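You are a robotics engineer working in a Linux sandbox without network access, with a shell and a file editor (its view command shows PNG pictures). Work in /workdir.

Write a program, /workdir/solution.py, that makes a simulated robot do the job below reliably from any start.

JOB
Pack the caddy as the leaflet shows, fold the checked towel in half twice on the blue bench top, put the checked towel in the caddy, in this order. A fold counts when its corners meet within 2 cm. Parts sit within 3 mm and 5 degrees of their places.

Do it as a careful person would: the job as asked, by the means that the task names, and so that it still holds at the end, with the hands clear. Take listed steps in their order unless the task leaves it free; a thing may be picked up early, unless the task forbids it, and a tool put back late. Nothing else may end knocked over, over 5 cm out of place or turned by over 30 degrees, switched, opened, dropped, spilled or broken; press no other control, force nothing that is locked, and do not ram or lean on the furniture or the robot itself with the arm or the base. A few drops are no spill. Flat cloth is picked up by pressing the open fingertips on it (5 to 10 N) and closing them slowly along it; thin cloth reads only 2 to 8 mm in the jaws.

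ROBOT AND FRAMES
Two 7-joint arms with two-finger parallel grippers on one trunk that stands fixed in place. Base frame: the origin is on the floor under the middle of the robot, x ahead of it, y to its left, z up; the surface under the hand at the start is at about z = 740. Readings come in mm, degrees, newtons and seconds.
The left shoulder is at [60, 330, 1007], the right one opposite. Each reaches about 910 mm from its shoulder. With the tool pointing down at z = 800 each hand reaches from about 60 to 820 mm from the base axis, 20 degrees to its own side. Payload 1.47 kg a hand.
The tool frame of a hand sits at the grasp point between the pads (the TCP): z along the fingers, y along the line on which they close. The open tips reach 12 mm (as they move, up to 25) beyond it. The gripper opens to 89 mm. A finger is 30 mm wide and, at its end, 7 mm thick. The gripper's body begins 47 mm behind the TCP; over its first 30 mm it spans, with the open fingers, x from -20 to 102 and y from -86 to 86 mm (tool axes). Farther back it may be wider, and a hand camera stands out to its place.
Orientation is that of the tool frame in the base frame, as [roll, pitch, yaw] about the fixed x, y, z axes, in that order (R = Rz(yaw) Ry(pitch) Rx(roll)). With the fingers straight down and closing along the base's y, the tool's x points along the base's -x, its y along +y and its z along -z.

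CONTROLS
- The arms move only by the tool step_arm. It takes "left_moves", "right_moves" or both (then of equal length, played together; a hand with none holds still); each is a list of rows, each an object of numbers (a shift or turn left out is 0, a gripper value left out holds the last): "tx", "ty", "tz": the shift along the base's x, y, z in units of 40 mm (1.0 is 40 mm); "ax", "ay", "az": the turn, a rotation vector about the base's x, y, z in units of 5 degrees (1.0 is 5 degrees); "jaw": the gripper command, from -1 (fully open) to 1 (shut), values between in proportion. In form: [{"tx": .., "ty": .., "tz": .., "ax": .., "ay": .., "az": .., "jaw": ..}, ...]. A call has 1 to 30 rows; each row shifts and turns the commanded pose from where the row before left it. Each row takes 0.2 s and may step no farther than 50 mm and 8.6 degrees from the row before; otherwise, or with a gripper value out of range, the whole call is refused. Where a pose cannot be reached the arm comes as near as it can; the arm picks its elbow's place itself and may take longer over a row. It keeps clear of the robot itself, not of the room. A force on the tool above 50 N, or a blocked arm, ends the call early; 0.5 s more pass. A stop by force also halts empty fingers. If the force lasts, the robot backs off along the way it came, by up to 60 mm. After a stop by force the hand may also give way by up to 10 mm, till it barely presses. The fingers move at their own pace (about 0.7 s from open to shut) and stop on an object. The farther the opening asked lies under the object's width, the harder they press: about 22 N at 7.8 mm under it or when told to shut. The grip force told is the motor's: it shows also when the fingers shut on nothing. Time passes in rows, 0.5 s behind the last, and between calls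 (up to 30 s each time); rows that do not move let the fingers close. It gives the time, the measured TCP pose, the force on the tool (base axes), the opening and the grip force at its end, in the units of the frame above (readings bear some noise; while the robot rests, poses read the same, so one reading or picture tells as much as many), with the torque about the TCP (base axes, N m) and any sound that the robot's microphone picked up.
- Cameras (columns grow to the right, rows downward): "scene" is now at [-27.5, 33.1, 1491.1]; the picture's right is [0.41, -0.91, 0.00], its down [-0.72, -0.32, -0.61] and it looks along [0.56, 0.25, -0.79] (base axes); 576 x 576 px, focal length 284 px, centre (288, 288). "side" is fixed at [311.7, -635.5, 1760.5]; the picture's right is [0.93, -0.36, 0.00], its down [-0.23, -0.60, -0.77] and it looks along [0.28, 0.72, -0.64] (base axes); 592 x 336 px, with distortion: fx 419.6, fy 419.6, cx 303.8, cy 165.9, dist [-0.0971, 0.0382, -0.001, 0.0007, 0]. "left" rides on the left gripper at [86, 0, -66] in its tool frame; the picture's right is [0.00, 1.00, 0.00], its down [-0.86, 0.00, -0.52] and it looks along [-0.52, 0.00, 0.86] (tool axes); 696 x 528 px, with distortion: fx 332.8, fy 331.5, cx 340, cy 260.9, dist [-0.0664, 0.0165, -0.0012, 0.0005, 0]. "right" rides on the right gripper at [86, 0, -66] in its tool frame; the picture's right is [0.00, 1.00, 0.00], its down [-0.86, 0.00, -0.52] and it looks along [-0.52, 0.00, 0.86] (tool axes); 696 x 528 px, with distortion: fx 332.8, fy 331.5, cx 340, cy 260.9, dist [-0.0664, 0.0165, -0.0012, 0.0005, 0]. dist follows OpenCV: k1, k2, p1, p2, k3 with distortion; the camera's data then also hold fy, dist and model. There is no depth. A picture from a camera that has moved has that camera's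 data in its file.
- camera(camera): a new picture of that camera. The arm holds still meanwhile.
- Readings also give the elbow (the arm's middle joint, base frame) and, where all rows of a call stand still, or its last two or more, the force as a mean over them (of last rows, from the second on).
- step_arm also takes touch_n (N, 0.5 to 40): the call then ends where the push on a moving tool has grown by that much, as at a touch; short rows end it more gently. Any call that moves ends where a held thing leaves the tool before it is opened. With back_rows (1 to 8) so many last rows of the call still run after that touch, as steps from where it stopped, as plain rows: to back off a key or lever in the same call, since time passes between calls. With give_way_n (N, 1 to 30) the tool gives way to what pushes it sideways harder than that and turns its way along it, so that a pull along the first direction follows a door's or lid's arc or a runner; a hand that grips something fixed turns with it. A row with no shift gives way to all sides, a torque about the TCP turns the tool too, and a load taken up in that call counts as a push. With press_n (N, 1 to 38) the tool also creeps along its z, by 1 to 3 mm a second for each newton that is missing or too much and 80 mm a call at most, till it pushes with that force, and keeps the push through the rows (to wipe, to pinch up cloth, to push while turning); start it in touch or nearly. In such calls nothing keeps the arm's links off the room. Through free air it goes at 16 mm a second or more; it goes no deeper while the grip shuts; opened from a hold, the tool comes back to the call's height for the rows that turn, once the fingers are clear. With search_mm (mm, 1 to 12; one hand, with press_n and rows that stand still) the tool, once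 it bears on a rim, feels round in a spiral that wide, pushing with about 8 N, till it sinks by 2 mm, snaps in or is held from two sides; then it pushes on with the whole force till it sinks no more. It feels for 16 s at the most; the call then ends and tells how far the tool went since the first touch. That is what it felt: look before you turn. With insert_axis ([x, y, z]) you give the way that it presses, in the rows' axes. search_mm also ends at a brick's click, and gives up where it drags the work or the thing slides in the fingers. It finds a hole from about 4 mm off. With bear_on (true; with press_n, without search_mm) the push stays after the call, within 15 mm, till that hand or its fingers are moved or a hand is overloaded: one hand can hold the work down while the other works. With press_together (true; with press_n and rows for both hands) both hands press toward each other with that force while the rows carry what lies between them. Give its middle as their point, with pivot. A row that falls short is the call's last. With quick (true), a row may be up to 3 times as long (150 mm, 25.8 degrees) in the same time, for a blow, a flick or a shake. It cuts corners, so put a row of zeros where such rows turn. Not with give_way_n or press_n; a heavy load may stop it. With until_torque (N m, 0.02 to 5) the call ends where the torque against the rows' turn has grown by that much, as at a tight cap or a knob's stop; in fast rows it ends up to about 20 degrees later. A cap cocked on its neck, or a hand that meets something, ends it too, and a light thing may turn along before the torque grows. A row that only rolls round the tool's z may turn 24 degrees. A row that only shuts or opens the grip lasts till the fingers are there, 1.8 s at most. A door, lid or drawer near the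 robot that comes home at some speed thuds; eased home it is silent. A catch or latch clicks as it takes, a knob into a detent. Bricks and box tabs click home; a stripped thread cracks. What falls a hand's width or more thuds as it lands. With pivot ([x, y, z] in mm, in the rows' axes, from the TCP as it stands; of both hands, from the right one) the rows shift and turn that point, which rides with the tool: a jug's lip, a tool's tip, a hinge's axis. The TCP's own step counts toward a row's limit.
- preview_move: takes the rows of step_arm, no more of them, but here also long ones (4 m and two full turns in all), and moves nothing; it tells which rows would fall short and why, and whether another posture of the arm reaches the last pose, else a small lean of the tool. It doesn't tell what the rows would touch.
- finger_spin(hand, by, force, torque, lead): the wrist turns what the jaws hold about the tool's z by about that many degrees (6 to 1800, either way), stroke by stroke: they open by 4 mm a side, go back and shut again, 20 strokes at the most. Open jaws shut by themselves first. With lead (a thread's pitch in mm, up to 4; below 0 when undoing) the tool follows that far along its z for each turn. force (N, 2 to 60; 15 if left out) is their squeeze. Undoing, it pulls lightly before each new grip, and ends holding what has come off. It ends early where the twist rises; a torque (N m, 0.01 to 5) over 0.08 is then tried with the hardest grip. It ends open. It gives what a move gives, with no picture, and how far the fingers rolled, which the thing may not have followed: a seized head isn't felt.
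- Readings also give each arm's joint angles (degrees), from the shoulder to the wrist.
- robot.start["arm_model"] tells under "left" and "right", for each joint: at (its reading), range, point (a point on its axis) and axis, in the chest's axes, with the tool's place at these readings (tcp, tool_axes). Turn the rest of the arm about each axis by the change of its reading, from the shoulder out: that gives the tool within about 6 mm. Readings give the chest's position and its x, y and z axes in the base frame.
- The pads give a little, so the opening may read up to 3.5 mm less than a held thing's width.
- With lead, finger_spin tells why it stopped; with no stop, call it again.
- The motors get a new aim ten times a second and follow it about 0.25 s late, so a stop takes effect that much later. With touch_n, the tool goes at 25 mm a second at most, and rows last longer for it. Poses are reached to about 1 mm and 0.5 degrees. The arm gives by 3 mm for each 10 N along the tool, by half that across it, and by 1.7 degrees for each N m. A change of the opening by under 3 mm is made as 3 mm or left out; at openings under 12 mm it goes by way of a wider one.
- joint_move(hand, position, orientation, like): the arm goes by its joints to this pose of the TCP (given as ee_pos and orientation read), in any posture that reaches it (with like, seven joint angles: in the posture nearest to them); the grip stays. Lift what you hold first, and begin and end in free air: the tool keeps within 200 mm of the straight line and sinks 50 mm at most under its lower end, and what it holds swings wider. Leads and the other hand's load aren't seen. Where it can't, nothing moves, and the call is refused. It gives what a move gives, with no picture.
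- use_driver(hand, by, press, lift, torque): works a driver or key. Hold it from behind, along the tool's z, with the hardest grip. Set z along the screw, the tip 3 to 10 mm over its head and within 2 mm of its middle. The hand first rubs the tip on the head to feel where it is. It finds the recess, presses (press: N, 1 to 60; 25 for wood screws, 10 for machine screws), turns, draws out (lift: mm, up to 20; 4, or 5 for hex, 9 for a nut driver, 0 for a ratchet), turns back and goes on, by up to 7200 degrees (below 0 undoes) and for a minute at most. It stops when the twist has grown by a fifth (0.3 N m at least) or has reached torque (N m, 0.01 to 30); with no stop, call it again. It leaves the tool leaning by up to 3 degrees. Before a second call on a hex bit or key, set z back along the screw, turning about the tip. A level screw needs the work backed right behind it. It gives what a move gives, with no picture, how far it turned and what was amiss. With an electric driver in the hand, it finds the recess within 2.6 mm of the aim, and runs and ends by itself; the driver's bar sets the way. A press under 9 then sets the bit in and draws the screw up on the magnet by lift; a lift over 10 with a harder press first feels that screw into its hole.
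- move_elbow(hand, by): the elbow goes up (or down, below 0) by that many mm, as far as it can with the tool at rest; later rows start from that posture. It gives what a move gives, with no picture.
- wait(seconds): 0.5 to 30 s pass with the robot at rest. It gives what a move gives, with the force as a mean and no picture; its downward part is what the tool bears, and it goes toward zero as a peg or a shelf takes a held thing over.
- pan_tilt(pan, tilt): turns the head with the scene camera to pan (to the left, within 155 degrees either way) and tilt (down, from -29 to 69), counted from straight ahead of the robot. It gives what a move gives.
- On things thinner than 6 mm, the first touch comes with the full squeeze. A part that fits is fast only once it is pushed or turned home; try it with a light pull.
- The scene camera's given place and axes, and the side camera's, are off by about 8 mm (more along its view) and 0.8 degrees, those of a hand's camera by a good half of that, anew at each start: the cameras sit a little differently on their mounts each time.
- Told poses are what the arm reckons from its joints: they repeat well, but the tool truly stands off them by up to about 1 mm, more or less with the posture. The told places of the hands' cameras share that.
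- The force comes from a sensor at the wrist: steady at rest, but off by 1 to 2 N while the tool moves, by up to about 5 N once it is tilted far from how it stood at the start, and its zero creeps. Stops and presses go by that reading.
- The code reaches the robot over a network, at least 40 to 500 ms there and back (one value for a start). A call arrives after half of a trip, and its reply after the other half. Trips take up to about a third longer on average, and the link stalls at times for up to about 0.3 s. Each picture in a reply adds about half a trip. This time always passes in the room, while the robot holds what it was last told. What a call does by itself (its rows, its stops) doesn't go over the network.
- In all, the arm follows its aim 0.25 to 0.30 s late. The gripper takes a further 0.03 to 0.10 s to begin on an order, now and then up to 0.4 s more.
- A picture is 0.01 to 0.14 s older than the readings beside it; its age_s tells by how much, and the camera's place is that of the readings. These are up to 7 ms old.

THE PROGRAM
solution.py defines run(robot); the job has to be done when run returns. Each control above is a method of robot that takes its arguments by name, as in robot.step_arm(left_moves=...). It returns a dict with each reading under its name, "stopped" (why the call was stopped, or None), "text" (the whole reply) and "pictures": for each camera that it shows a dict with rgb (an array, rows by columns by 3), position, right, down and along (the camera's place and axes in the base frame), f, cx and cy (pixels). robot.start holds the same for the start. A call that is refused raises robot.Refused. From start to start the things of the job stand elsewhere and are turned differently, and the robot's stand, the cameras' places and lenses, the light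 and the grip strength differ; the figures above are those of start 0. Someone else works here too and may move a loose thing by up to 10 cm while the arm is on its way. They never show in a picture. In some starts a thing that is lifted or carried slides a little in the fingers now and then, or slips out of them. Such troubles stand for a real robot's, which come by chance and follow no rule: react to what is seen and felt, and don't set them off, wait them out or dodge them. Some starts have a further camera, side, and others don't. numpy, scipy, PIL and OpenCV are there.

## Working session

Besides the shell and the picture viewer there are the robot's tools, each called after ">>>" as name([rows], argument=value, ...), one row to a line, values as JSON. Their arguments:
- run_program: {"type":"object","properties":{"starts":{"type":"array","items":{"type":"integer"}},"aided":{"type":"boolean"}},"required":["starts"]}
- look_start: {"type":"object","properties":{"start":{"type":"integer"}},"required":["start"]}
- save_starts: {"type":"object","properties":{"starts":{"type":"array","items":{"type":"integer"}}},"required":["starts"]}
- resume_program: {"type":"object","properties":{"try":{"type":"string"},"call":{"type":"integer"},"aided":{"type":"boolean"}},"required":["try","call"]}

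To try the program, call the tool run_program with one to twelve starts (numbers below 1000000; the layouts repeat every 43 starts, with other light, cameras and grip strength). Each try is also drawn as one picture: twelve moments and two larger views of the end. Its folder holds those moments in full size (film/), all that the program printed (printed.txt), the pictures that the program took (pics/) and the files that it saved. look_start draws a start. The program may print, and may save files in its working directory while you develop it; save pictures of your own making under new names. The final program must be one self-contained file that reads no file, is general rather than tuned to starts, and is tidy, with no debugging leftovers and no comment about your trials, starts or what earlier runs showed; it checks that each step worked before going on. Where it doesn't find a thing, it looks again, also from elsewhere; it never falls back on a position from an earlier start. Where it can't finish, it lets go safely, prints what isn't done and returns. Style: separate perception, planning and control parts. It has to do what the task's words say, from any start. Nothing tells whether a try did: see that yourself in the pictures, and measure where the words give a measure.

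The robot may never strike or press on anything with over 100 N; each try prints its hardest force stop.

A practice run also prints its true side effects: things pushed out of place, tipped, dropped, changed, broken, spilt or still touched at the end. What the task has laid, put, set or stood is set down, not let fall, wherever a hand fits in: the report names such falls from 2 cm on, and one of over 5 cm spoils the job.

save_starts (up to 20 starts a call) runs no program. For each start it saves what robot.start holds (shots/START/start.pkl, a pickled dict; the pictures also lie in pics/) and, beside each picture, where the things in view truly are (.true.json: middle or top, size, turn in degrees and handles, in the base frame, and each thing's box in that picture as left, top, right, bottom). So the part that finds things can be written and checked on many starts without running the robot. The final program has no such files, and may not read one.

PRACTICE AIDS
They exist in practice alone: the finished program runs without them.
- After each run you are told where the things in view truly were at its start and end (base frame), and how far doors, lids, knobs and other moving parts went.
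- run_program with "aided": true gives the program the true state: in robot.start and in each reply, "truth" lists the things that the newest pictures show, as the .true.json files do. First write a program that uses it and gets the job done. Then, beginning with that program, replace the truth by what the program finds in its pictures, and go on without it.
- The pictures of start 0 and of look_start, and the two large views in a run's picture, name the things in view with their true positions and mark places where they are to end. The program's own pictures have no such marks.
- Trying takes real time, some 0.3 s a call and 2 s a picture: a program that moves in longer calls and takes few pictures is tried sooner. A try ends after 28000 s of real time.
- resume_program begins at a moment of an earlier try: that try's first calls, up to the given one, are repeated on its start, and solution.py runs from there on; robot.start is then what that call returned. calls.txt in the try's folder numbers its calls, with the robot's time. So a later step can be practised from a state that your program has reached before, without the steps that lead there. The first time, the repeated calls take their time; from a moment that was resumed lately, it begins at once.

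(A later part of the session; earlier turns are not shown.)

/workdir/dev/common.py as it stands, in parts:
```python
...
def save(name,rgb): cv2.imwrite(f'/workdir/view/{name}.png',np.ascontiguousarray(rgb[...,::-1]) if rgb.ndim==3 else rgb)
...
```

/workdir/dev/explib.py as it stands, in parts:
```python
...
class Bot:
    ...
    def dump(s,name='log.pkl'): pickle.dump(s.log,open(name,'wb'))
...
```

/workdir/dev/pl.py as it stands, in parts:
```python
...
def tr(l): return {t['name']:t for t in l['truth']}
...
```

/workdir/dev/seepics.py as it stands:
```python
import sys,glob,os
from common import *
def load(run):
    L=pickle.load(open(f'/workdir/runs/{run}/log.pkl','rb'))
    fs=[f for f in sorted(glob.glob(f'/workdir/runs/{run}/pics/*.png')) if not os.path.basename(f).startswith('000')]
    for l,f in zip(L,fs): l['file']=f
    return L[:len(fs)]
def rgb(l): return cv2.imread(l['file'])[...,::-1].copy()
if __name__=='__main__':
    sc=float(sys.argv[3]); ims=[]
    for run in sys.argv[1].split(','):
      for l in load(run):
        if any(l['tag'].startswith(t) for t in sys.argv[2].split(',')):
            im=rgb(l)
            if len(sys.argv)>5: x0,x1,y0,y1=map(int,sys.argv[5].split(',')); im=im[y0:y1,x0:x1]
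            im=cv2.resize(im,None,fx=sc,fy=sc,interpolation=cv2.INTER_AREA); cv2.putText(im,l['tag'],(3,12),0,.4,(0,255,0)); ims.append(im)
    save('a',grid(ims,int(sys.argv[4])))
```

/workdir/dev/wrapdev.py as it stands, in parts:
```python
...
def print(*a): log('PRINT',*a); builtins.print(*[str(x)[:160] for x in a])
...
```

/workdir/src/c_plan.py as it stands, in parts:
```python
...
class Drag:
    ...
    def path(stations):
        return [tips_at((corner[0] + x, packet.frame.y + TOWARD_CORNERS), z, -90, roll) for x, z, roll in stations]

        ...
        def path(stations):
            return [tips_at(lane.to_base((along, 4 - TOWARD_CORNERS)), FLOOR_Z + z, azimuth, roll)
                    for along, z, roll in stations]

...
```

View /workdir/view/end64.png

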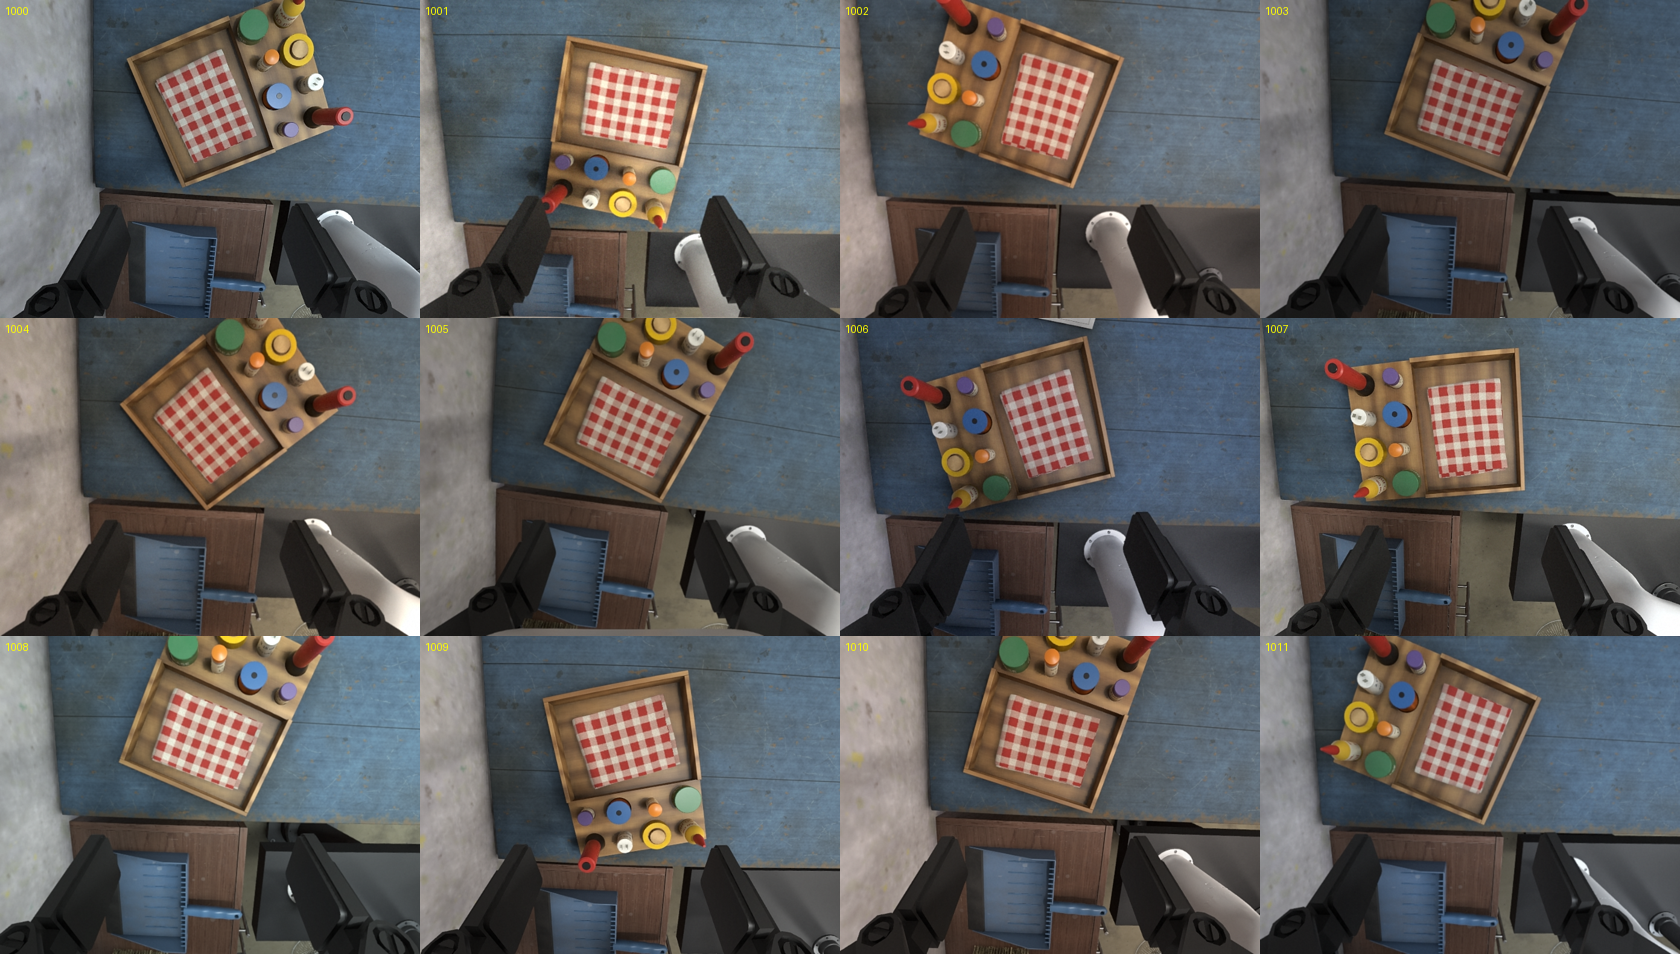

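>>> run_program(starts=[2000,2003,2005,2008,2011,2013,2016,2019,2021,2024,2027,2030], aided=false)

```text
start 2000: the program ran to its end; ended at 511 s after 215 calls; force stops 0; side effects: none; picture: runs/065_start2000/film.png
truly, at the start (base frame, mm): wooden caddy middle [431.0, 691.0, 861.0], turned -21.0 degrees; oil bottle middle [647.0, 150.0, 890.0], turned -116.0 degrees; tape roll middle [633.0, 266.0, 844.0], turned -55.0 degrees; round capacitor middle [700.0, -66.0, 869.0], turned -4.0 degrees; pocket torch middle [752.0, 275.0, 890.0], turned 145.0 degrees; grease tin middle [597.0, 385.0, 858.0], turned -101.0 degrees; solder tube middle [593.0, -33.0, 872.0], turned -64.0 degrees; copper wire reel middle [775.0, 194.0, 860.0], turned 121.0 degrees; fuse tube middle [690.0, 16.0, 862.0], turned -122.0 degrees; checked towel middle [385.0, 173.0, 836.0], its own corners [[239.0, -1.0, 836.0], [518.0, -8.0, 836.0], [523.0, 346.0, 836.0], [254.0, 356.0, 836.0]], 99% lying open; blue bench top top [635.0, 395.0, 835.0], turned -90.0 degrees; caddy top [410.0, 637.0, 843.0], turned -21.0 degrees; open fan base middle [590.0, -490.0, 775.0], turned -90.0 degrees; run capacitor middle [530.0, -278.0, 749.0], turned -82.0 degrees; speed switch middle [610.0, -283.0, 750.0], turned -96.0 degrees; cross screw middle [535.0, -683.0, 760.0], turned 90.0 degrees
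truly, at the end (base frame, mm): wooden caddy middle [431.0, 691.0, 861.0], turned -21.0 degrees; oil bottle middle [388.0, 842.0, 898.0], turned -81.0 degrees; tape roll middle [447.0, 820.0, 874.0], turned 37.0 degrees; round capacitor middle [506.0, 798.0, 877.0], turned 39.0 degrees; pocket torch middle [564.0, 777.0, 898.0], turned -169.0 degrees; grease tin middle [366.0, 785.0, 866.0], turned -60.0 degrees; solder tube middle [425.0, 762.0, 880.0], turned 29.0 degrees; copper wire reel middle [483.0, 741.0, 868.0], turned 118.0 degrees; fuse tube middle [541.0, 719.0, 870.0], turned 170.0 degrees; checked towel middle [414.0, 634.0, 846.0], its own corners [[474.0, 547.0, 849.0], [474.0, 545.0, 847.0], [474.0, 543.0, 845.0], [476.0, 546.0, 844.0]], 27% lying open; blue bench top top [635.0, 395.0, 835.0], turned -90.0 degrees; caddy top [410.0, 637.0, 843.0], turned -21.0 degrees; open fan base middle [590.0, -490.0, 775.0], turned -90.0 degrees
Packing the fuse tube: stopped in row 16 (left hand): the held thing left the tool; the commanded pose is now the measured one.
The job is done.

start 2003: the program ran to its end; ended at 420 s after 194 calls; force stops 0; side effects: none; picture: runs/065_start2003/film.png
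truly, at the start (base frame, mm): wooden caddy middle [339.0, 761.0, 861.0], turned -7.0 degrees; oil bottle middle [586.0, 237.0, 890.0], turned -72.0 degrees; tape roll middle [591.0, 137.0, 844.0], turned -91.0 degrees; round capacitor middle [542.0, 58.0, 869.0], turned 67.0 degrees; pocket torch middle [532.0, 599.0, 890.0], turned 14.0 degrees; grease tin middle [614.0, 403.0, 858.0], turned -19.0 degrees; solder tube middle [470.0, 27.0, 872.0], turned 23.0 degrees; copper wire reel middle [674.0, 75.0, 860.0], turned 77.0 degrees; fuse tube middle [655.0, 285.0, 862.0], turned -110.0 degrees; checked towel middle [347.0, 250.0, 836.0], its own corners [[241.0, 49.0, 836.0], [515.0, 101.0, 836.0], [445.0, 448.0, 836.0], [180.0, 401.0, 836.0]], 100% lying open; blue bench top top [585.0, 495.0, 835.0], turned -90.0 degrees; caddy top [331.0, 703.0, 843.0], turned -7.0 degrees
truly, at the end (base frame, mm): wooden caddy middle [339.0, 761.0, 861.0], turned -7.0 degrees; oil bottle middle [261.0, 898.0, 898.0], turned -30.0 degrees; tape roll middle [324.0, 889.0, 874.0], turned 43.0 degrees; round capacitor middle [387.0, 882.0, 877.0], turned -125.0 degrees; pocket torch middle [447.0, 875.0, 898.0], turned 39.0 degrees; grease tin middle [254.0, 837.0, 866.0], turned 33.0 degrees; solder tube middle [317.0, 829.0, 880.0], turned 131.0 degrees; copper wire reel middle [378.0, 821.0, 868.0], turned 97.0 degrees; fuse tube middle [440.0, 815.0, 870.0], turned -64.0 degrees; checked towel middle [337.0, 699.0, 846.0], its own corners [[418.0, 630.0, 849.0], [418.0, 628.0, 847.0], [419.0, 628.0, 845.0], [420.0, 631.0, 844.0]], 26% lying open; blue bench top top [585.0, 495.0, 835.0], turned -90.0 degrees; caddy top [331.0, 704.0, 843.0], turned -7.0 degrees; open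 fan base middle [540.0, -390.0, 775.0], turned -90.0 degrees
The job is done.

start 2005: the program ran to its end; ended at 506 s after 216 calls; force stops 0; side effects: none; picture: runs/065_start2005/film.png
truly, at the start (base frame, mm): wooden caddy middle [424.0, 685.0, 861.0], turned -11.0 degrees; oil bottle middle [507.0, 409.0, 890.0], turned -121.0 degrees; tape roll middle [627.0, 110.0, 844.0], turned 109.0 degrees; round capacitor middle [587.0, 221.0, 869.0], turned -65.0 degrees; pocket torch middle [685.0, 410.0, 890.0], turned -149.0 degrees; grease tin middle [681.0, 315.0, 858.0], turned -172.0 degrees; solder tube middle [552.0, -52.0, 872.0], turned -166.0 degrees; copper wire reel middle [670.0, 217.0, 860.0], turned 103.0 degrees; fuse tube middle [663.0, -116.0, 862.0], turned -113.0 degrees; checked towel middle [390.0, 164.0, 836.0], its own corners [[268.0, -27.0, 836.0], [545.0, 2.0, 836.0], [504.0, 353.0, 836.0], [236.0, 328.0, 836.0]], 100% lying open; blue bench top top [635.0, 395.0, 835.0], turned -90.0 degrees; caddy top [414.0, 628.0, 843.0], turned -11.0 degrees
truly, at the end (base frame, mm): wooden caddy middle [425.0, 681.0, 861.0], turned -11.0 degrees; oil bottle middle [357.0, 824.0, 898.0], turned -103.0 degrees; tape roll middle [421.0, 811.0, 874.0], turned 178.0 degrees; round capacitor middle [481.0, 799.0, 877.0], turned -25.0 degrees; pocket torch middle [543.0, 787.0, 898.0], turned -144.0 degrees; grease tin middle [345.0, 764.0, 866.0], turned -114.0 degrees; solder tube middle [408.0, 750.0, 880.0], turned -58.0 degrees; copper wire reel middle [469.0, 738.0, 868.0], turned 110.0 degrees; fuse tube middle [530.0, 726.0, 870.0], turned -36.0 degrees; checked towel middle [418.0, 620.0, 846.0], its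 own corners [[492.0, 545.0, 849.0], [492.0, 544.0, 847.0], [495.0, 545.0, 846.0], [496.0, 548.0, 844.0]], 27% lying open; blue bench top top [635.0, 395.0, 835.0], turned -90.0 degrees; caddy top [414.0, 624.0, 843.0], turned -11.0 degrees; caddy leaflet middle [704.0, 708.0, 968.0], turned -91.0 degrees; open fan base middle [590.0, -490.0, 775.0], turned -90.0 degrees
The job is done.

start 2008: the program ran to its end; ended at 424 s after 189 calls; force stops 0; side effects: none; picture: runs/065_start2008/film.png
truly, at the start (base frame, mm): wooden caddy middle [424.0, 663.0, 861.0], turned 2.0 degrees; oil bottle middle [706.0, 112.0, 890.0], turned -11.0 degrees; tape roll middle [684.0, 471.0, 844.0], turned 127.0 degrees; round capacitor middle [624.0, 96.0, 869.0], turned 35.0 degrees; pocket torch middle [544.0, 238.0, 890.0], turned -89.0 degrees; grease tin middle [547.0, 428.0, 858.0], turned -175.0 degrees; solder tube middle [634.0, 273.0, 872.0], turned -32.0 degrees; copper wire reel middle [786.0, 274.0, 860.0], turned -16.0 degrees; fuse tube middle [529.0, 17.0, 862.0], turned 143.0 degrees; checked towel middle [338.0, 266.0, 836.0], its own corners [[190.0, 94.0, 836.0], [469.0, 83.0, 836.0], [478.0, 437.0, 836.0], [209.0, 450.0, 836.0]], 100% lying open; blue bench top top [585.0, 495.0, 835.0], turned -90.0 degrees; caddy top [426.0, 605.0, 843.0], turned 2.0 degrees; run capacitor middle [481.0, -178.0, 749.0], turned -82.0 degrees; caddy leaflet middle [712.0, 763.0, 968.0], turned -94.0 degrees
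truly, at the end (base frame, mm): wooden caddy middle [424.0, 663.0, 861.0], turned 2.0 degrees; oil bottle middle [326.0, 785.0, 898.0], turned 67.0 degrees; tape roll middle [389.0, 788.0, 874.0], turned -121.0 degrees; round capacitor middle [452.0, 790.0, 877.0], turned -153.0 degrees; pocket torch middle [513.0, 792.0, 898.0], turned -33.0 degrees; grease tin middle [328.0, 725.0, 866.0], turned -120.0 degrees; solder tube middle [392.0, 726.0, 880.0], turned 54.0 degrees; copper wire reel middle [453.0, 730.0, 868.0], turned -5.0 degrees; fuse tube middle [515.0, 731.0, 870.0], turned -132.0 degrees; checked towel middle [420.0, 611.0, 846.0], its own corners [[331.0, 664.0, 849.0], [329.0, 666.0, 847.0], [327.0, 665.0, 846.0], [326.0, 665.0, 844.0]], 27% lying open; blue bench top top [585.0, 495.0, 835.0], turned -90.0 degrees; caddy top [426.0, 605.0, 843.0], turned 2.0 degrees; open fan base middle [540.0, -390.0, 775.0], turned -90.0 degrees
The job is done.

start 2011: the program ran to its end; ended at 405 s after 192 calls; force stops 0; side effects: none; picture: runs/065_start2011/film.png
truly, at the start (base frame, mm): wooden caddy middle [496.0, 670.0, 861.0], turned 76.0 degrees; oil bottle middle [435.0, 459.0, 890.0], turned -73.0 degrees; tape roll middle [653.0, 224.0, 844.0], turned -108.0 degrees; round capacitor middle [722.0, 48.0, 869.0], turned 127.0 degrees; pocket torch middle [586.0, 457.0, 890.0], turned -32.0 degrees; grease tin middle [654.0, 336.0, 858.0], turned 79.0 degrees; solder tube middle [657.0, 73.0, 872.0], turned -40.0 degrees; copper wire reel middle [807.0, 133.0, 860.0], turned -126.0 degrees; fuse tube middle [680.0, -75.0, 862.0], turned 43.0 degrees; checked towel middle [454.0, 149.0, 836.0], its own corners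 [[334.0, -44.0, 836.0], [611.0, -12.0, 836.0], [566.0, 340.0, 836.0], [298.0, 312.0, 836.0]], 100% lying open; blue bench top top [685.0, 395.0, 835.0], turned -90.0 degrees; caddy top [552.0, 656.0, 843.0], turned 76.0 degrees
truly, at the end (base frame, mm): wooden caddy middle [496.0, 670.0, 861.0], turned 76.0 degrees; oil bottle middle [352.0, 608.0, 898.0], turned -49.0 degrees; tape roll middle [367.0, 670.0, 874.0], turned -50.0 degrees; round capacitor middle [382.0, 730.0, 877.0], turned -162.0 degrees; pocket torch middle [396.0, 791.0, 898.0], turned 9.0 degrees; grease tin middle [411.0, 595.0, 866.0], turned -135.0 degrees; solder tube middle [425.0, 656.0, 880.0], turned -5.0 degrees; copper wire reel middle [440.0, 717.0, 868.0], turned -27.0 degrees; fuse tube middle [455.0, 776.0, 870.0], turned -173.0 degrees; checked towel middle [382.0, 85.0, 848.0], its own corners [[440.0, 123.0, 851.0], [432.0, 125.0, 863.0], [328.0, 177.0, 836.0], [340.0, 178.0, 836.0]], 21% lying open; blue bench top top [685.0, 395.0, 835.0], turned -90.0 degrees; caddy top [552.0, 656.0, 843.0], turned 76.0 degrees
Giving up: there is no free way for the hand.
Not done: putting the towel in the caddy.

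start 2013: the program ran to its end; ended at 457 s after 199 calls; force stops 0; side effects: none; picture: runs/065_start2013/film.png
truly, at the start (base frame, mm): wooden caddy middle [393.0, 738.0, 861.0], turned 98.0 degrees; oil bottle middle [361.0, -8.0, 890.0], turned -118.0 degrees; tape roll middle [576.0, 243.0, 844.0], turned -107.0 degrees; round capacitor middle [528.0, 433.0, 869.0], turned 52.0 degrees; pocket torch middle [572.0, 492.0, 890.0], turned 87.0 degrees; grease tin middle [448.0, 519.0, 858.0], turned -25.0 degrees; solder tube middle [652.0, 292.0, 872.0], turned 142.0 degrees; copper wire reel middle [637.0, 27.0, 860.0], turned 35.0 degrees; fuse tube middle [423.0, 21.0, 862.0], turned 174.0 degrees; checked towel middle [327.0, 222.0, 836.0], its own corners [[193.0, 39.0, 836.0], [472.0, 50.0, 836.0], [453.0, 404.0, 836.0], [184.0, 395.0, 836.0]], 99% lying open; blue bench top top [585.0, 445.0, 835.0], turned -90.0 degrees; caddy top [450.0, 746.0, 843.0], turned 98.0 degrees
truly, at the end (base frame, mm): wooden caddy middle [392.0, 737.0, 861.0], turned 98.0 degrees; oil bottle middle [279.0, 627.0, 898.0], turned -7.0 degrees; tape roll middle [271.0, 691.0, 874.0], turned -27.0 degrees; round capacitor middle [263.0, 753.0, 877.0], turned -6.0 degrees; pocket torch middle [255.0, 814.0, 898.0], turned 98.0 degrees; grease tin middle [340.0, 635.0, 866.0], turned -14.0 degrees; solder tube middle [331.0, 698.0, 880.0], turned -141.0 degrees; copper wire reel middle [323.0, 761.0, 868.0], turned 161.0 degrees; fuse tube middle [315.0, 822.0, 870.0], turned -102.0 degrees; checked towel middle [448.0, 737.0, 846.0], its own corners [[401.0, 644.0, 849.0], [399.0, 642.0, 847.0], [399.0, 641.0, 846.0], [399.0, 641.0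, 844.0]], 26% lying open; blue bench top top [585.0, 445.0, 835.0], turned -90.0 degrees; caddy top [449.0, 745.0, 843.0], turned 98.0 degrees; open fan base middle [540.0, -440.0, 775.0], turned -90.0 degrees
The job is done.

start 2016: the program ran to its end; ended at 470 s after 194 calls; force stops 0; side effects: none; picture: runs/065_start2016/film.png
truly, at the start (base frame, mm): wooden caddy middle [381.0, 634.0, 861.0], turned -131.0 degrees; oil bottle middle [537.0, 115.0, 890.0], turned 2.0 degrees; tape roll middle [538.0, 305.0, 844.0], turned 160.0 degrees; round capacitor middle [418.0, 46.0, 871.0], turned 96.0 degrees; pocket torch middle [609.0, 152.0, 890.0], turned 102.0 degrees; grease tin middle [682.0, 434.0, 858.0], turned 155.0 degrees; solder tube middle [546.0, 176.0, 872.0], turned 57.0 degrees; copper wire reel middle [689.0, 212.0, 860.0], turned 167.0 degrees; fuse tube middle [587.0, 64.0, 862.0], turned 27.0 degrees; checked towel middle [329.0, 211.0, 836.0], its own corners [[193.0, 30.0, 836.0], [468.0, 39.0, 843.0], [458.0, 390.0, 836.0], [189.0, 387.0, 836.0]], 98% lying open; blue bench top top [585.0, 445.0, 835.0], turned -90.0 degrees; caddy top [337.0, 672.0, 843.0], turned -131.0 degrees
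truly, at the end (base frame, mm): wooden caddy middle [381.0, 633.0, 861.0], turned -131.0 degrees; oil bottle middle [538.0, 623.0, 898.0], turned 135.0 degrees; tape roll middle [496.0, 574.0, 874.0], turned -168.0 degrees; round capacitor middle [456.0, 528.0, 877.0], turned 150.0 degrees; pocket torch middle [416.0, 480.0, 898.0], turned 151.0 degrees; grease tin middle [491.0, 662.0, 866.0], turned 83.0 degrees; solder tube middle [449.0, 613.0, 880.0], turned 130.0 degrees; copper wire reel middle [409.0, 567.0, 868.0], turned -88.0 degrees; fuse tube middle [369.0, 519.0, 870.0], turned 57.0 degrees; checked towel middle [332.0, 667.0, 846.0], its own corners [[230.0, 638.0, 849.0], [228.0, 640.0, 847.0], [228.0, 637.0, 846.0], [228.0, 637.0, 844.0]], 27% lying open; blue bench top top [585.0, 445.0, 835.0], turned -90.0 degrees; caddy top [337.0, 671.0, 843.0], turned -131.0 degrees; open fan base middle [540.0, -440.0, 775.0], turned -90.0 degrees
The job is done.

start 2019: the program ran to its end; ended at 513 s after 203 calls; force stops 0; side effects: none; picture: runs/065_start2019/film.png
truly, at the start (base frame, mm): wooden caddy middle [336.0, 610.0, 861.0], turned -174.0 degrees; oil bottle middle [397.0, -10.0, 890.0], turned -170.0 degrees; tape roll middle [614.0, 209.0, 844.0], turned 52.0 degrees; round capacitor middle [565.0, -67.0, 869.0], turned -178.0 degrees; pocket torch middle [539.0, 417.0, 890.0], turned 156.0 degrees; grease tin middle [621.0, 455.0, 858.0], turned -47.0 degrees; solder tube middle [721.0, 209.0, 872.0], turned -4.0 degrees; copper wire reel middle [690.0, 288.0, 860.0], turned 2.0 degrees; fuse tube middle [541.0, 122.0, 862.0], turned 12.0 degrees; checked towel middle [361.0, 195.0, 836.0], its own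 corners [[221.0, 17.0, 836.0], [500.0, 18.0, 836.0], [494.0, 372.0, 836.0], [224.0, 374.0, 836.0]], 99% lying open; blue bench top top [585.0, 395.0, 835.0], turned -90.0 degrees; caddy top [330.0, 668.0, 843.0], turned -174.0 degrees
truly, at the end (base frame, mm): wooden caddy middle [336.0, 610.0, 861.0], turned -174.0 degrees; oil bottle middle [444.0, 495.0, 898.0], turned -101.0 degrees; tape roll middle [380.0, 488.0, 874.0], turned 121.0 degrees; round capacitor middle [318.0, 481.0, 877.0], turned -100.0 degrees; pocket torch middle [256.0, 475.0, 898.0], turned -178.0 degrees; grease tin middle [436.0, 554.0, 866.0], turned -96.0 degrees; solder tube middle [373.0, 549.0, 880.0], turned 91.0 degrees; copper wire reel middle [311.0, 542.0, 868.0], turned 56.0 degrees; fuse tube middle [250.0, 535.0, 870.0], turned 92.0 degrees; checked towel middle [322.0, 667.0, 848.0], its own corners [[230.0, 720.0, 849.0], [229.0, 721.0, 847.0], [229.0, 720.0, 845.0], [227.0, 719.0, 844.0]], 26% lying open; blue bench top top [585.0, 395.0, 835.0], turned -90.0 degrees; caddy top [330.0, 668.0, 843.0], turned -174.0 degrees; open fan base middle [540.0, -490.0, 775.0], turned -90.0 degrees
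Packing the grease tin: stopped in row 3 (left hand): the held thing left the tool; the commanded pose is now the measured one.
The job is done.

start 2021: the program ran to its end; ended at 512 s after 213 calls; force stops 0; side effects: none; picture: runs/065_start2021/film.png
truly, at the start (base frame, mm): wooden caddy middle [438.0, 597.0, 861.0], turned -180.0 degrees; oil bottle middle [617.0, 11.0, 890.0], turned -10.0 degrees; tape roll middle [710.0, 315.0, 844.0], turned -61.0 degrees; round capacitor middle [709.0, 209.0, 869.0], turned -133.0 degrees; pocket torch middle [694.0, 542.0, 890.0], turned -88.0 degrees; grease tin middle [648.0, 407.0, 858.0], turned 0.0 degrees; solder tube middle [659.0, -52.0, 872.0], turned 126.0 degrees; copper wire reel middle [522.0, 13.0, 860.0], turned -94.0 degrees; fuse tube middle [788.0, 86.0, 862.0], turned 18.0 degrees; checked towel middle [461.0, 245.0, 836.0], its own corners [[321.0, 67.0, 836.0], [600.0, 68.0, 836.0], [594.0, 422.0, 836.0], [324.0, 424.0, 836.0]], 99% lying open; blue bench top top [685.0, 445.0, 835.0], turned -90.0 degrees; caddy top [438.0, 655.0, 843.0], turned -180.0 degrees
truly, at the end (base frame, mm): wooden caddy middle [437.0, 595.0, 861.0], turned 180.0 degrees; oil bottle middle [531.0, 469.0, 898.0], turned 31.0 degrees; tape roll middle [467.0, 470.0, 874.0], turned -40.0 degrees; round capacitor middle [404.0, 469.0, 877.0], turned -90.0 degrees; pocket torch middle [343.0, 470.0, 898.0], turned -75.0 degrees; grease tin middle [530.0, 529.0, 866.0], turned -132.0 degrees; solder tube middle [466.0, 529.0, 880.0], turned 155.0 degrees; copper wire reel middle [405.0, 529.0, 868.0], turned -140.0 degrees; fuse tube middle [342.0, 530.0, 870.0], turned 2.0 degrees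; checked towel middle [430.0, 655.0, 846.0], its own corners [[342.0, 713.0, 849.0], [341.0, 716.0, 847.0], [341.0, 716.0, 846.0], [341.0, 715.0, 844.0]], 26% lying open; blue bench top top [685.0, 445.0, 835.0], turned -90.0 degrees; caddy top [437.0, 653.0, 843.0], turned 180.0 degrees
Packing the grease tin: stopped in row 6 (left hand): the held thing left the tool; the commanded pose is now the measured one.
The job is done.

start 2024: the program ran to its end; ended at 508 s after 236 calls; force stops 0; side effects: none; picture: runs/065_start2024/film.png
truly, at the start (base frame, mm): wooden caddy middle [382.0, 620.0, 861.0], turned 80.0 degrees; oil bottle middle [760.0, 83.0, 890.0], turned 40.0 degrees; tape roll middle [583.0, 393.0, 844.0], turned -35.0 degrees; round capacitor middle [520.0, -59.0, 869.0], turned -16.0 degrees; pocket torch middle [646.0, 174.0, 890.0], turned 136.0 degrees; grease tin middle [528.0, 115.0, 858.0], turned 0.0 degrees; solder tube middle [628.0, -67.0, 872.0], turned 79.0 degrees; copper wire reel middle [594.0, 291.0, 860.0], turned -46.0 degrees; fuse tube middle [592.0, 35.0, 862.0], turned 56.0 degrees; checked towel middle [361.0, 145.0, 836.0], its own corners [[221.0, -34.0, 836.0], [500.0, -32.0, 836.0], [494.0, 322.0, 836.0], [224.0, 323.0, 836.0]], 99% lying open; blue bench top top [585.0, 345.0, 835.0], turned -90.0 degrees; caddy top [439.0, 610.0, 843.0], turned 80.0 degrees; caddy leaflet middle [757.0, 562.0, 968.0], turned -86.0 degrees; run capacitor middle [480.0, -328.0, 749.0], turned -82.0 degrees
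truly, at the end (base frame, mm): wooden caddy middle [378.0, 614.0, 861.0], turned 81.0 degrees; oil bottle middle [240.0, 539.0, 898.0], turned 179.0 degrees; tape roll middle [248.0, 603.0, 874.0], turned 72.0 degrees; round capacitor middle [259.0, 665.0, 877.0], turned 144.0 degrees; pocket torch middle [267.0, 726.0, 898.0], turned -149.0 degrees; grease tin middle [299.0, 531.0, 866.0], turned 174.0 degrees; solder tube middle [309.0, 594.0, 880.0], turned -160.0 degrees; copper wire reel middle [319.0, 655.0, 868.0], turned 77.0 degrees; fuse tube middle [328.0, 716.0, 870.0], turned 110.0 degrees; checked towel middle [430.0, 599.0, 846.0], its own corners [[358.0, 522.0, 849.0], [357.0, 522.0, 847.0], [360.0, 517.0, 846.0], [360.0, 518.0, 844.0]], 27% lying open; blue bench top top [585.0, 345.0, 835.0], turned -90.0 degrees; caddy top [435.0, 605.0, 843.0], turned 81.0 degrees; open fan base middle [540.0, -540.0, 775.0], turned -90.0 degrees; run capacitor middle [480.0, -328.0, 749.0], turned -82.0 degrees
Packing the torch: stopped in row 5 (left hand): the held thing left the tool; the commanded pose is now the measured one.
Packing the wire reel: stopped in row 9 (left hand): the held thing left the tool; the commanded pose is now the measured one.
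The job is done.

start 2027: the program ran to its end; ended at 429 s after 192 calls; force stops 0; side effects: none; picture: runs/065_start2027/film.png
truly, at the start (base frame, mm): wooden caddy middle [363.0, 689.0, 861.0], turned 19.0 degrees; oil bottle middle [598.0, 207.0, 890.0], turned 48.0 degrees; tape roll middle [560.0, 348.0, 844.0], turned -83.0 degrees; round capacitor middle [641.0, 102.0, 869.0], turned -91.0 degrees; pocket torch middle [676.0, 254.0, 890.0], turned 59.0 degrees; grease tin middle [572.0, 437.0, 858.0], turned -120.0 degrees; solder tube middle [582.0, 125.0, 872.0], turned -63.0 degrees; copper wire reel middle [668.0, 376.0, 860.0], turned 80.0 degrees; fuse tube middle [499.0, -10.0, 862.0], turned 126.0 degrees; checked towel middle [361.0, 245.0, 836.0], its own corners [[221.0, 67.0, 836.0], [500.0, 68.0, 836.0], [494.0, 422.0, 836.0], [224.0, 424.0, 836.0]], 99% lying open; blue bench top top [585.0, 445.0, 835.0], turned -90.0 degrees; caddy top [383.0, 635.0, 843.0], turned 19.0 degrees; open fan base middle [540.0, -440.0, 775.0], turned -90.0 degrees; cross screw middle [485.0, -633.0, 760.0], turned 90.0 degrees; cross screw middle [525.0, -633.0, 760.0], turned 90.0 degrees; run capacitor middle [481.0, -228.0, 749.0], turned -82.0 degrees
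truly, at the end (base frame, mm): wooden caddy middle [363.0, 689.0, 861.0], turned 19.0 degrees; oil bottle middle [233.0, 778.0, 898.0], turned 120.0 degrees; tape roll middle [294.0, 798.0, 874.0], turned -52.0 degrees; round capacitor middle [353.0, 819.0, 877.0], turned -10.0 degrees; pocket torch middle [411.0, 840.0, 898.0], turned 122.0 degrees; grease tin middle [254.0, 719.0, 866.0], turned -48.0 degrees; solder tube middle [314.0, 740.0, 880.0], turned 56.0 degrees; copper wire reel middle [373.0, 762.0, 868.0], turned 170.0 degrees; fuse tube middle [430.0, 782.0, 870.0], turned -125.0 degrees; checked towel middle [375.0, 636.0, 846.0], its own corners [[272.0, 661.0, 849.0], [271.0, 663.0, 847.0], [270.0, 661.0, 846.0], [272.0, 662.0, 844.0]], 27% lying open; blue bench top top [585.0, 445.0, 835.0], turned -90.0 degrees; caddy top [383.0, 635.0, 843.0], turned 19.0 degrees; open fan base middle [540.0, -440.0, 775.0], turned -90.0 degrees
The job is done.

start 2030: the program ran to its end; ended at 460 s after 190 calls; force stops 0; side effects: none; picture: runs/065_start2030/film.png
truly, at the start (base frame, mm): wooden caddy middle [385.0, 573.0, 861.0], turned -76.0 degrees; oil bottle middle [514.0, -97.0, 890.0], turned 84.0 degrees; tape roll middle [552.0, 75.0, 844.0], turned -167.0 degrees; round capacitor middle [381.0, -92.0, 869.0], turned -41.0 degrees; pocket torch middle [573.0, 358.0, 890.0], turned -84.0 degrees; grease tin middle [642.0, 216.0, 858.0], turned 81.0 degrees; solder tube middle [534.0, -34.0, 872.0], turned -38.0 degrees; copper wire reel middle [682.0, 45.0, 860.0], turned 162.0 degrees; fuse tube middle [574.0, 247.0, 862.0], turned 38.0 degrees; checked towel middle [345.0, 118.0, 836.0], its own corners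 [[203.0, -59.0, 836.0], [482.0, -60.0, 836.0], [479.0, 294.0, 836.0], [210.0, 298.0, 836.0]], 99% lying open; blue bench top top [585.0, 345.0, 835.0], turned -90.0 degrees; caddy top [328.0, 559.0, 843.0], turned -76.0 degrees; caddy leaflet middle [768.0, 519.0, 968.0], turned -102.0 degrees
truly, at the end (base frame, mm): wooden caddy middle [384.0, 574.0, 861.0], turned -76.0 degrees; oil bottle middle [484.0, 696.0, 898.0], turned -147.0 degrees; tape roll middle [499.0, 633.0, 874.0], turned -105.0 degrees; round capacitor middle [514.0, 573.0, 877.0], turned 80.0 degrees; pocket torch middle [529.0, 513.0, 898.0], turned -114.0 degrees; grease tin middle [425.0, 680.0, 866.0], turned 93.0 degrees; solder tube middle [440.0, 618.0, 880.0], turned 6.0 degrees; copper wire reel middle [456.0, 559.0, 868.0], turned 116.0 degrees; fuse tube middle [471.0, 498.0, 870.0], turned 100.0 degrees; checked towel middle [327.0, 552.0, 846.0], its own corners [[291.0, 452.0, 848.0], [291.0, 451.0, 846.0], [293.0, 450.0, 845.0], [296.0, 450.0, 844.0]], 27% lying open; blue bench top top [585.0, 345.0, 835.0], turned -90.0 degrees; caddy top [328.0, 559.0, 843.0], turned -76.0 degrees; open fan base middle [540.0, -540.0, 775.0], turned -90.0 degrees; run capacitor middle [481.0, -328.0, 749.0], turned -82.0 degrees
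The job is done.
```

```bash
cd /workdir; tail -22 runs/065_start2011/calls.txt | cut -c1-260; python - <<'EOF'
from PIL import Image,ImageDraw
import glob
ims=[]
for s in (2000, 2003, 2005, 2008, 2011, 2013, 2016, 2019, 2021, 2024, 2027, 2030):
    f=sorted(glob.glob(f'/workdir/runs/065_start{s}/pics/*left*.png'))[-1]
    im=Image.open(f).convert('RGB').resize((420,318)); ImageDraw.Draw(im).text((5,5),str(s),fill=(255,255,0)); ims.append(im)
W=Image.new('RGB',(420*4,318*3))
for i,im in enumerate(ims): W.paste(im,(420*(i%4),318*(i//4)))
W.save('/workdir/view/end65.png')
EOF
```

```text
171 353.1 s camera
172 357.9 s step_arm
173 360.9 s step_arm
174 366.2 s step_arm
175 367.2 s step_arm
176 369.4 s step_arm
177 369.4 s camera
178 371.9 s step_arm
179 374.8 s step_arm
180 377.6 s step_arm
181 378.7 s step_arm
182 380.8 s step_arm
183 380.9 s camera
184 384.1 s step_arm
185 386.5 s step_arm
186 387.6 s step_arm
187 395.8 s step_arm
188 399.5 s step_arm
189 401.0 s step_arm
190 401.8 s step_arm
191 403.9 s step_arm
192 404.8 s step_arm
```

View /workdir/view/end65.png

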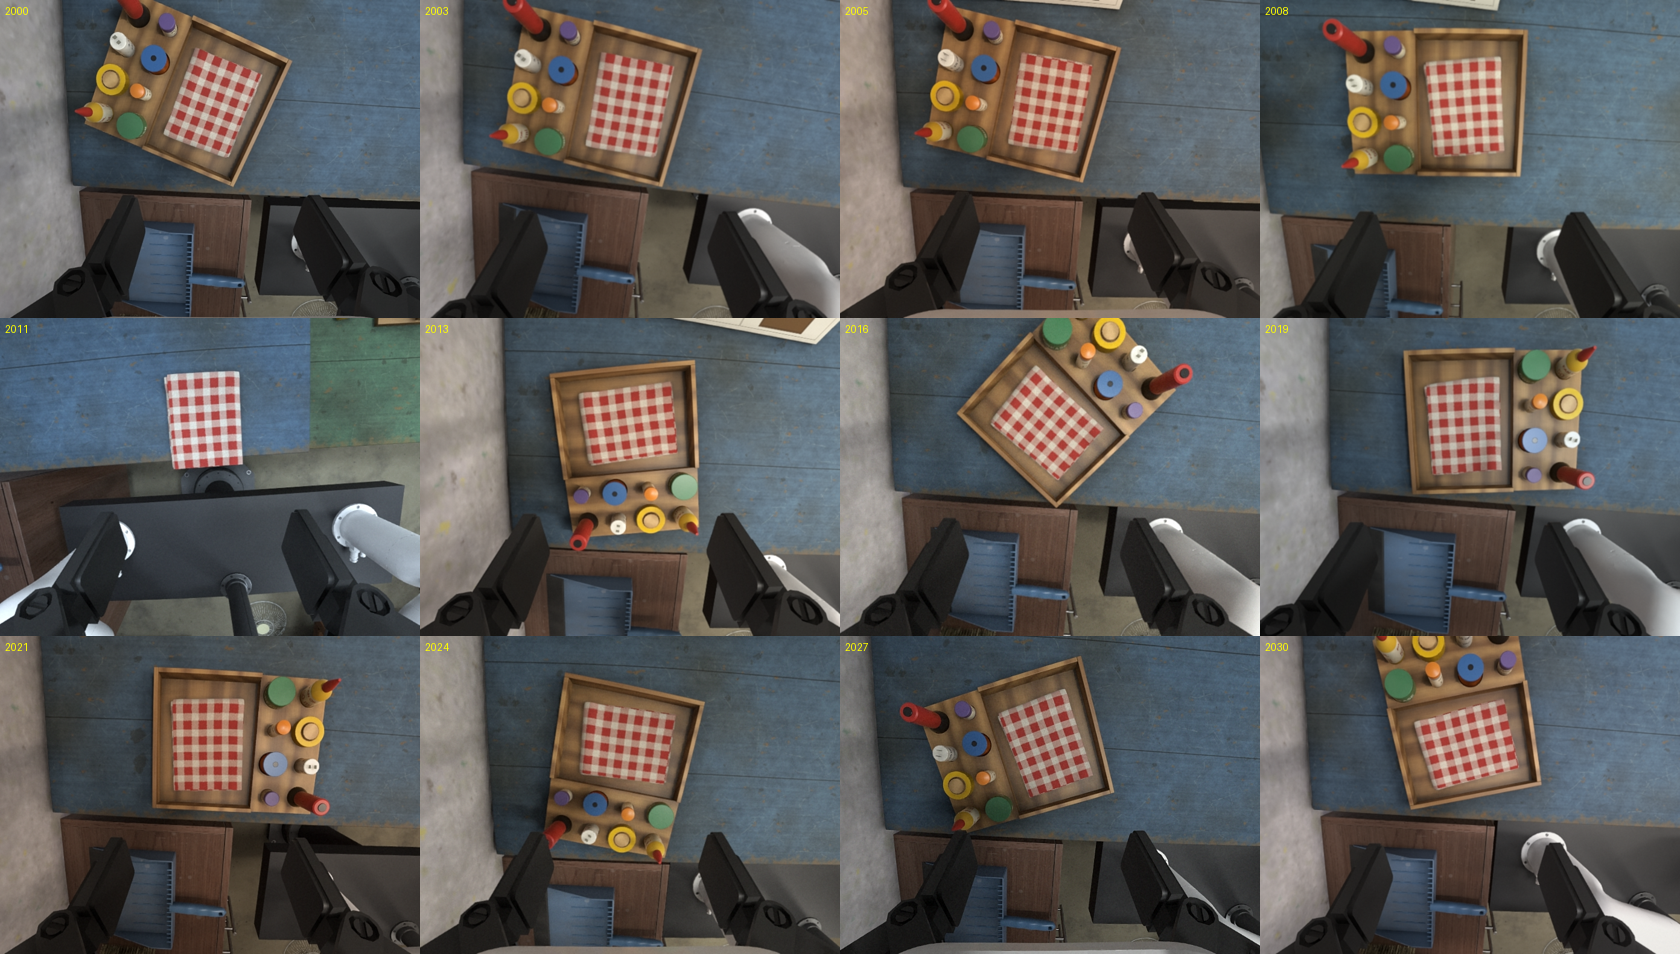

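```bash
cd /workdir; cat dev/pl.py; ls runs | grep -E "_start(33|76|119|162|205|248|291|334)$" | tail -12; ls shots | head -50 | tr '\n' ' '
```

```text
from seepics import *
import time
SRC=['a_base','b1_view','b2_caddy','b3_parts','b4_bench','c_plan']
for f in SRC:
    if os.path.exists(f'/workdir/src/{f}.py'): exec(compile(open(f'/workdir/src/{f}.py').read(),f,'exec'))
NAMES={'tape roll':'tape roll','oil bottle':'oil bottle','torch':'pocket torch','capacitor':'round capacitor','solder tube':'solder tube','grease tin':'grease tin','fuse tube':'fuse tube','wire reel':'copper wire reel'}
def mkview(l,mount=None,gains=np.ones(3),level=835):
    p=dict(l['pic']); p['rgb']=rgb(l); return View(p,l['pose']-[0,0,level if l['pose'][2]>600 else 0,0,0,0],l['w'],level,mount,gains)
def tr(l): return {t['name']:t for t in l['truth']}
def tparts(l):
    T=tr(l); return {k:Part(k,np.array([*T[NAMES[k.name]]['centre'][:2],T[NAMES[k.name]]['centre'][2]-835-k.height/2])) for k in KINDS if NAMES[k.name] in T and T[NAMES[k.name]]['tilt']<10}
def tcaddy(l): t=tr(l)['wooden caddy']; return Frame(*t['centre'][:2],t['yaw'])
def draw(v,im,pts,col=(0,255,0)):
    for u in v.project(pts): cv2.circle(im,tuple(np.round(u*8).astype(int)),4,col,-1,cv2.LINE_AA,3)
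008_start33
008_start334
008_start76
009_start119
009_start162
009_start205
009_start248
009_start33
009_start76
018_start33
019_start33
020_start33
0 1 10 11 119 12 13 14 15 16 162 17 18 19 2 20 205 21 22 23 24 248 25 26 27 28 29 291 3 30 31 32 33 334 34 35 36 37 377 38 39 4 40 41 42 420 43 44 45 46 
```

```bash
cd /workdir; python - <<'EOF'
import glob,re,collections
last=collections.defaultdict(list)
for d in sorted(glob.glob('runs/*_start*')):
    m=re.match(r'runs/(\d+)_start(\d+)$',d)
    if m: last[int(m[2])%43].append(int(m[1]))
print({k:last[k][-3:] for k in sorted(last)})
EOF
ls shots/33 shots/33/pics; python - <<'EOF'
import json,glob
for f in sorted(glob.glob('/workdir/shots/33/pics/*.true.json')):
    d=json.load(open(f)); d=d if isinstance(d,list) else d.get('things',d)
    print(f,[ (t['name']) for t in d][:20])
print(d[0])
EOF
ls dev | tr '\n' ' '
```

```text
{0: [56, 61, 65], 1: [56, 61, 62], 2: [21, 56, 61], 3: [61, 61, 65], 4: [42, 49, 61], 5: [21, 49, 62], 6: [56, 62, 65], 7: [24, 56, 62], 8: [21, 56, 62], 9: [56, 62, 65], 10: [24, 56, 62], 11: [56, 62, 64], 12: [56, 62, 64], 13: [25, 62, 64], 14: [56, 62, 64], 15: [57, 62, 64], 16: [58, 63, 64], 17: [57, 63, 64], 18: [49, 63, 64], 19: [57, 63, 64], 20: [57, 63, 64], 21: [57, 63, 64], 22: [63, 64, 65], 23: [26, 58, 63], 24: [58, 59, 63], 25: [59, 63, 65], 26: [59, 60, 63], 27: [59, 63, 65], 28: [53, 54, 59], 29: [42, 60], 30: [23, 60, 65], 31: [17, 18, 19], 32: [17, 18, 19], 33: [19, 20, 65], 34: [42, 43, 60], 35: [48, 60, 65], 36: [42, 60], 37: [42, 43, 61], 38: [22, 61, 65], 39: [42, 43, 61], 40: [42, 49, 61], 41: [22, 61, 65], 42: [6, 20, 61]}
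shots/33:
pics
start.pkl

shots/33/pics:
000_left.json
000_left.png
000_left.true.json
000_right.json
000_right.png
000_right.true.json
000_scene.json
000_scene.png
000_scene.true.json
000_side.json
000_side.png
000_side.true.json
/workdir/shots/33/pics/000_left.true.json ['wooden caddy', 'oil bottle', 'tape roll', 'round capacitor', 'pocket torch', 'grease tin', 'solder tube', 'copper wire reel', 'fuse tube', 'checked towel', 'blue bench top', 'caddy', 'run capacitor']
/workdir/shots/33/pics/000_right.true.json ['wooden caddy', 'oil bottle', 'tape roll', 'round capacitor', 'pocket torch', 'grease tin', 'solder tube', 'copper wire reel', 'fuse tube', 'checked towel', 'blue bench top', 'caddy', 'run capacitor']
/workdir/shots/33/pics/000_scene.true.json ['wooden caddy', 'oil bottle', 'tape roll', 'round capacitor', 'pocket torch', 'grease tin', 'solder tube', 'copper wire reel', 'fuse tube', 'checked towel', 'blue bench top', 'caddy', 'run capacitor']
/workdir/shots/33/pics/000_side.true.json ['wooden caddy', 'oil bottle', 'tape roll', 'round capacitor', 'pocket torch', 'grease tin', 'solder tube', 'copper wire reel', 'fuse tube', 'checked towel', 'blue bench top', 'caddy', 'run capacitor']
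{'name': 'wooden caddy', 'centre': [496.0, 670.0, 861.0], 'size': [256.0, 316.0, 52.0], 'yaw': 76.0, 'tilt': 0, 'foot_top_z': [835.0, 887.0], 'box': [131, 135, 245, 215]}
ba0.py common.py dragtest.py draw0.py droptest.py droptest2.py ed.py exp1.py exp2.py exp3.py exp4.py exp5.py exp6.py exp_p1.py exp_p2.py exp_t2.py exp_t3.py exp_t4.py exp_t5.py exp_t6.py exp_t7.py exp_t8.py explib.py gains.pkl keys.py kin.py knock.py lastpics.py lay.py layouts.pkl leaf.py lg.sh m0.npy mc.py mcdraw.py meas64.py mkresume.py mounts.pkl multi.py pl.py post.py py seats.py see_exp.py seepics.py solution_063.py spread.py src_bak_057 src_bak_061 src_bak_063 t1.py t_all.py t_askew.py t_askew_list.py t_askew_plan.py t_bench.py t_cad.py t_chain.py t_col.py t_dim.py t_drops.py t_f2.py t_f3.py t_lay.py t_lift.py t_moves.py t_parts.py t_parts2.py t_plan.py t_reach.py t_route.py t_seatcol.py t_seatrate.py t_slide.py t_slide2.py t_slide_v.py t_slips.py t_slips2.py tab.py tail.py tidy64.py tidy64b.py tow.py tow2.py v.py vp.py wrapdev.py 
```

```bash
cd /workdir/dev; cat t_lay.py; python - <<'EOF'
import pickle
L=pickle.load(open('/workdir/dev/layouts.pkl','rb')); print(type(L),len(L)); 
x=L[33]; print({k:(v if not isinstance(v,dict) else (v.get('centre'),v.get('yaw'))) for k,v in x.items()})
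print([k for k in (L if isinstance(L,dict) else range(len(L))) if 'caddy leaflet' not in L[k]])
EOF
```

```text
from pl import *
L=pickle.load(open('layouts.pkl','rb'))
for k,(t,corner) in L.items():
    c=Frame(*t['caddy']); out=[]
    for dx,dy,dyaw in ((0,0,0),(15,15,3),(-15,-15,-3),(15,-15,-3),(-15,15,3)):
        cc=Frame(c.x+dx,c.y+dy,c.yaw+dyaw)
        s=Scene(corner=corner,caddy=cc,packed=list(KINDS))
        try:
            p=plan_packet_laying(s,163); poses=sum(p.values(),[])
            out.append('%d/%d/%d'%(min(reach_to_spare('left',q) for q in poses),s.clearance(poses,hand_points(30),spare=1).min(),poses[0][3]-outward('left',poses[0])))
        except Trouble as e: out.append('NONE')
    print(k,t['caddy'],*out)
<class 'dict'> 43Traceback (most recent call last):
  File "<stdin>", line 3, in <module>
AttributeError: 'tuple' object has no attribute 'items'
```

```bash
cd /workdir/dev; cat > t_towelplan.py <<'EOF'
from pl import *
import re,sys
L=pickle.load(open('layouts.pkl','rb'))
if not os.path.exists('leaflets.pkl'):
    F={}
    for d in sorted(glob.glob('/workdir/runs/*_start*'),reverse=True):
        m=re.search(r'(\d+)_start(\d+)$',d)
        if not m or int(m[2])%43 in F: continue
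        try: log=load(d.split('/')[-1])
        except Exception: continue
        for l in log:
            if l.get('truth') and 'caddy leaflet' in tr(l): F[int(m[2])%43]=tr(l)['caddy leaflet']; break
    pickle.dump(F,open('leaflets.pkl','wb'))
F=pickle.load(open('leaflets.pkl','rb'))
print(len(F),F.get(33),L[33])
EOF
./py t_towelplan.py; sed -n 1,25p t_route.py
```

```text
40 None ({'caddy': (496.0, 670.0, 76.0), 'leaflet': None, 'towel': array([[334., -44.],
       [611., -12.],
       [566., 340.],
       [298., 312.]]), 'parts': {'tape roll': array([653., 224.,   0.]), 'oil bottle': array([435., 460.,   0.]), 'torch': array([586., 457.,   0.]), 'capacitor': array([722.,  49.,   0.]), 'solder tube': array([657.,  73.,   0.]), 'grease tin': array([653., 336.,   0.]), 'fuse tube': array([680., -75.,   0.]), 'wire reel': array([806., 133.,   0.])}}, array([ 280., -145.]))
from mc import *
def trial(k):
    t,corner=L[k]; out=[]
    for n,kind in enumerate(KINDS):
        s=Scene(corner=corner,caddy=Frame(*t['caddy']),leaflet=LEAF[k],towel=Cloth.around(t['towel'],0),packed=list(KINDS[:n]),loose={q:Part(q,t['parts'][q.name]) for q in KINDS[n:]})
        p=plan_packing(s,kind)[0]
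        if p.part.kind!=kind or length(p.spot-seated(kind,s.caddy).foot)>1: continue
        part=s.loose.pop(kind); start=shifted(p.grasp,z=headroom(part)-16); goal=shifted(resting_pose(part,p.grasp,p.spot,p.azimuth),z=57)
        body=np.concatenate([part.points,part.points-UP*12]); pts=np.concatenate([hand_points(2*kind.grip_radius),(body-p.grasp[:3])@axes_of(p.grasp)])
        t0=time.process_time()
        try: r=[start]+plan_route(s,'left',start,goal,pts,18)
        except Trouble: out.append((k,n,999,0,0,0,0)); continue
        P=np.array([q for a,b in zip(r,r[1:]) for q in between(a,b,10,100)]); h=np.array([part.carried(p.grasp,q).foot[2] for q in P])
        out.append((k,n,h.max(),len(P)*10,h.mean(),time.process_time()-t0,np.sum(np.maximum(h-70,0))*10/1000))
    return out
if __name__=='__main__':
    with Pool(2) as P: R=np.array(sum(P.map(trial,sorted(LEAF)),[]))
    for n,kind in enumerate(KINDS):
        r=R[R[:,1]==n]; print('%-12s'%kind.name,len(r),'max h pct',np.percentile(r[:,2],[10,50,75,90,100]).round(),'len',r[:,3].mean().round(),'mean h',r[:,4].mean().round(),'t',r[:,5].max().round(1),'excess',r[:,6].mean().round(1))
    print(R[R[:,2]>900][:,:2])
```

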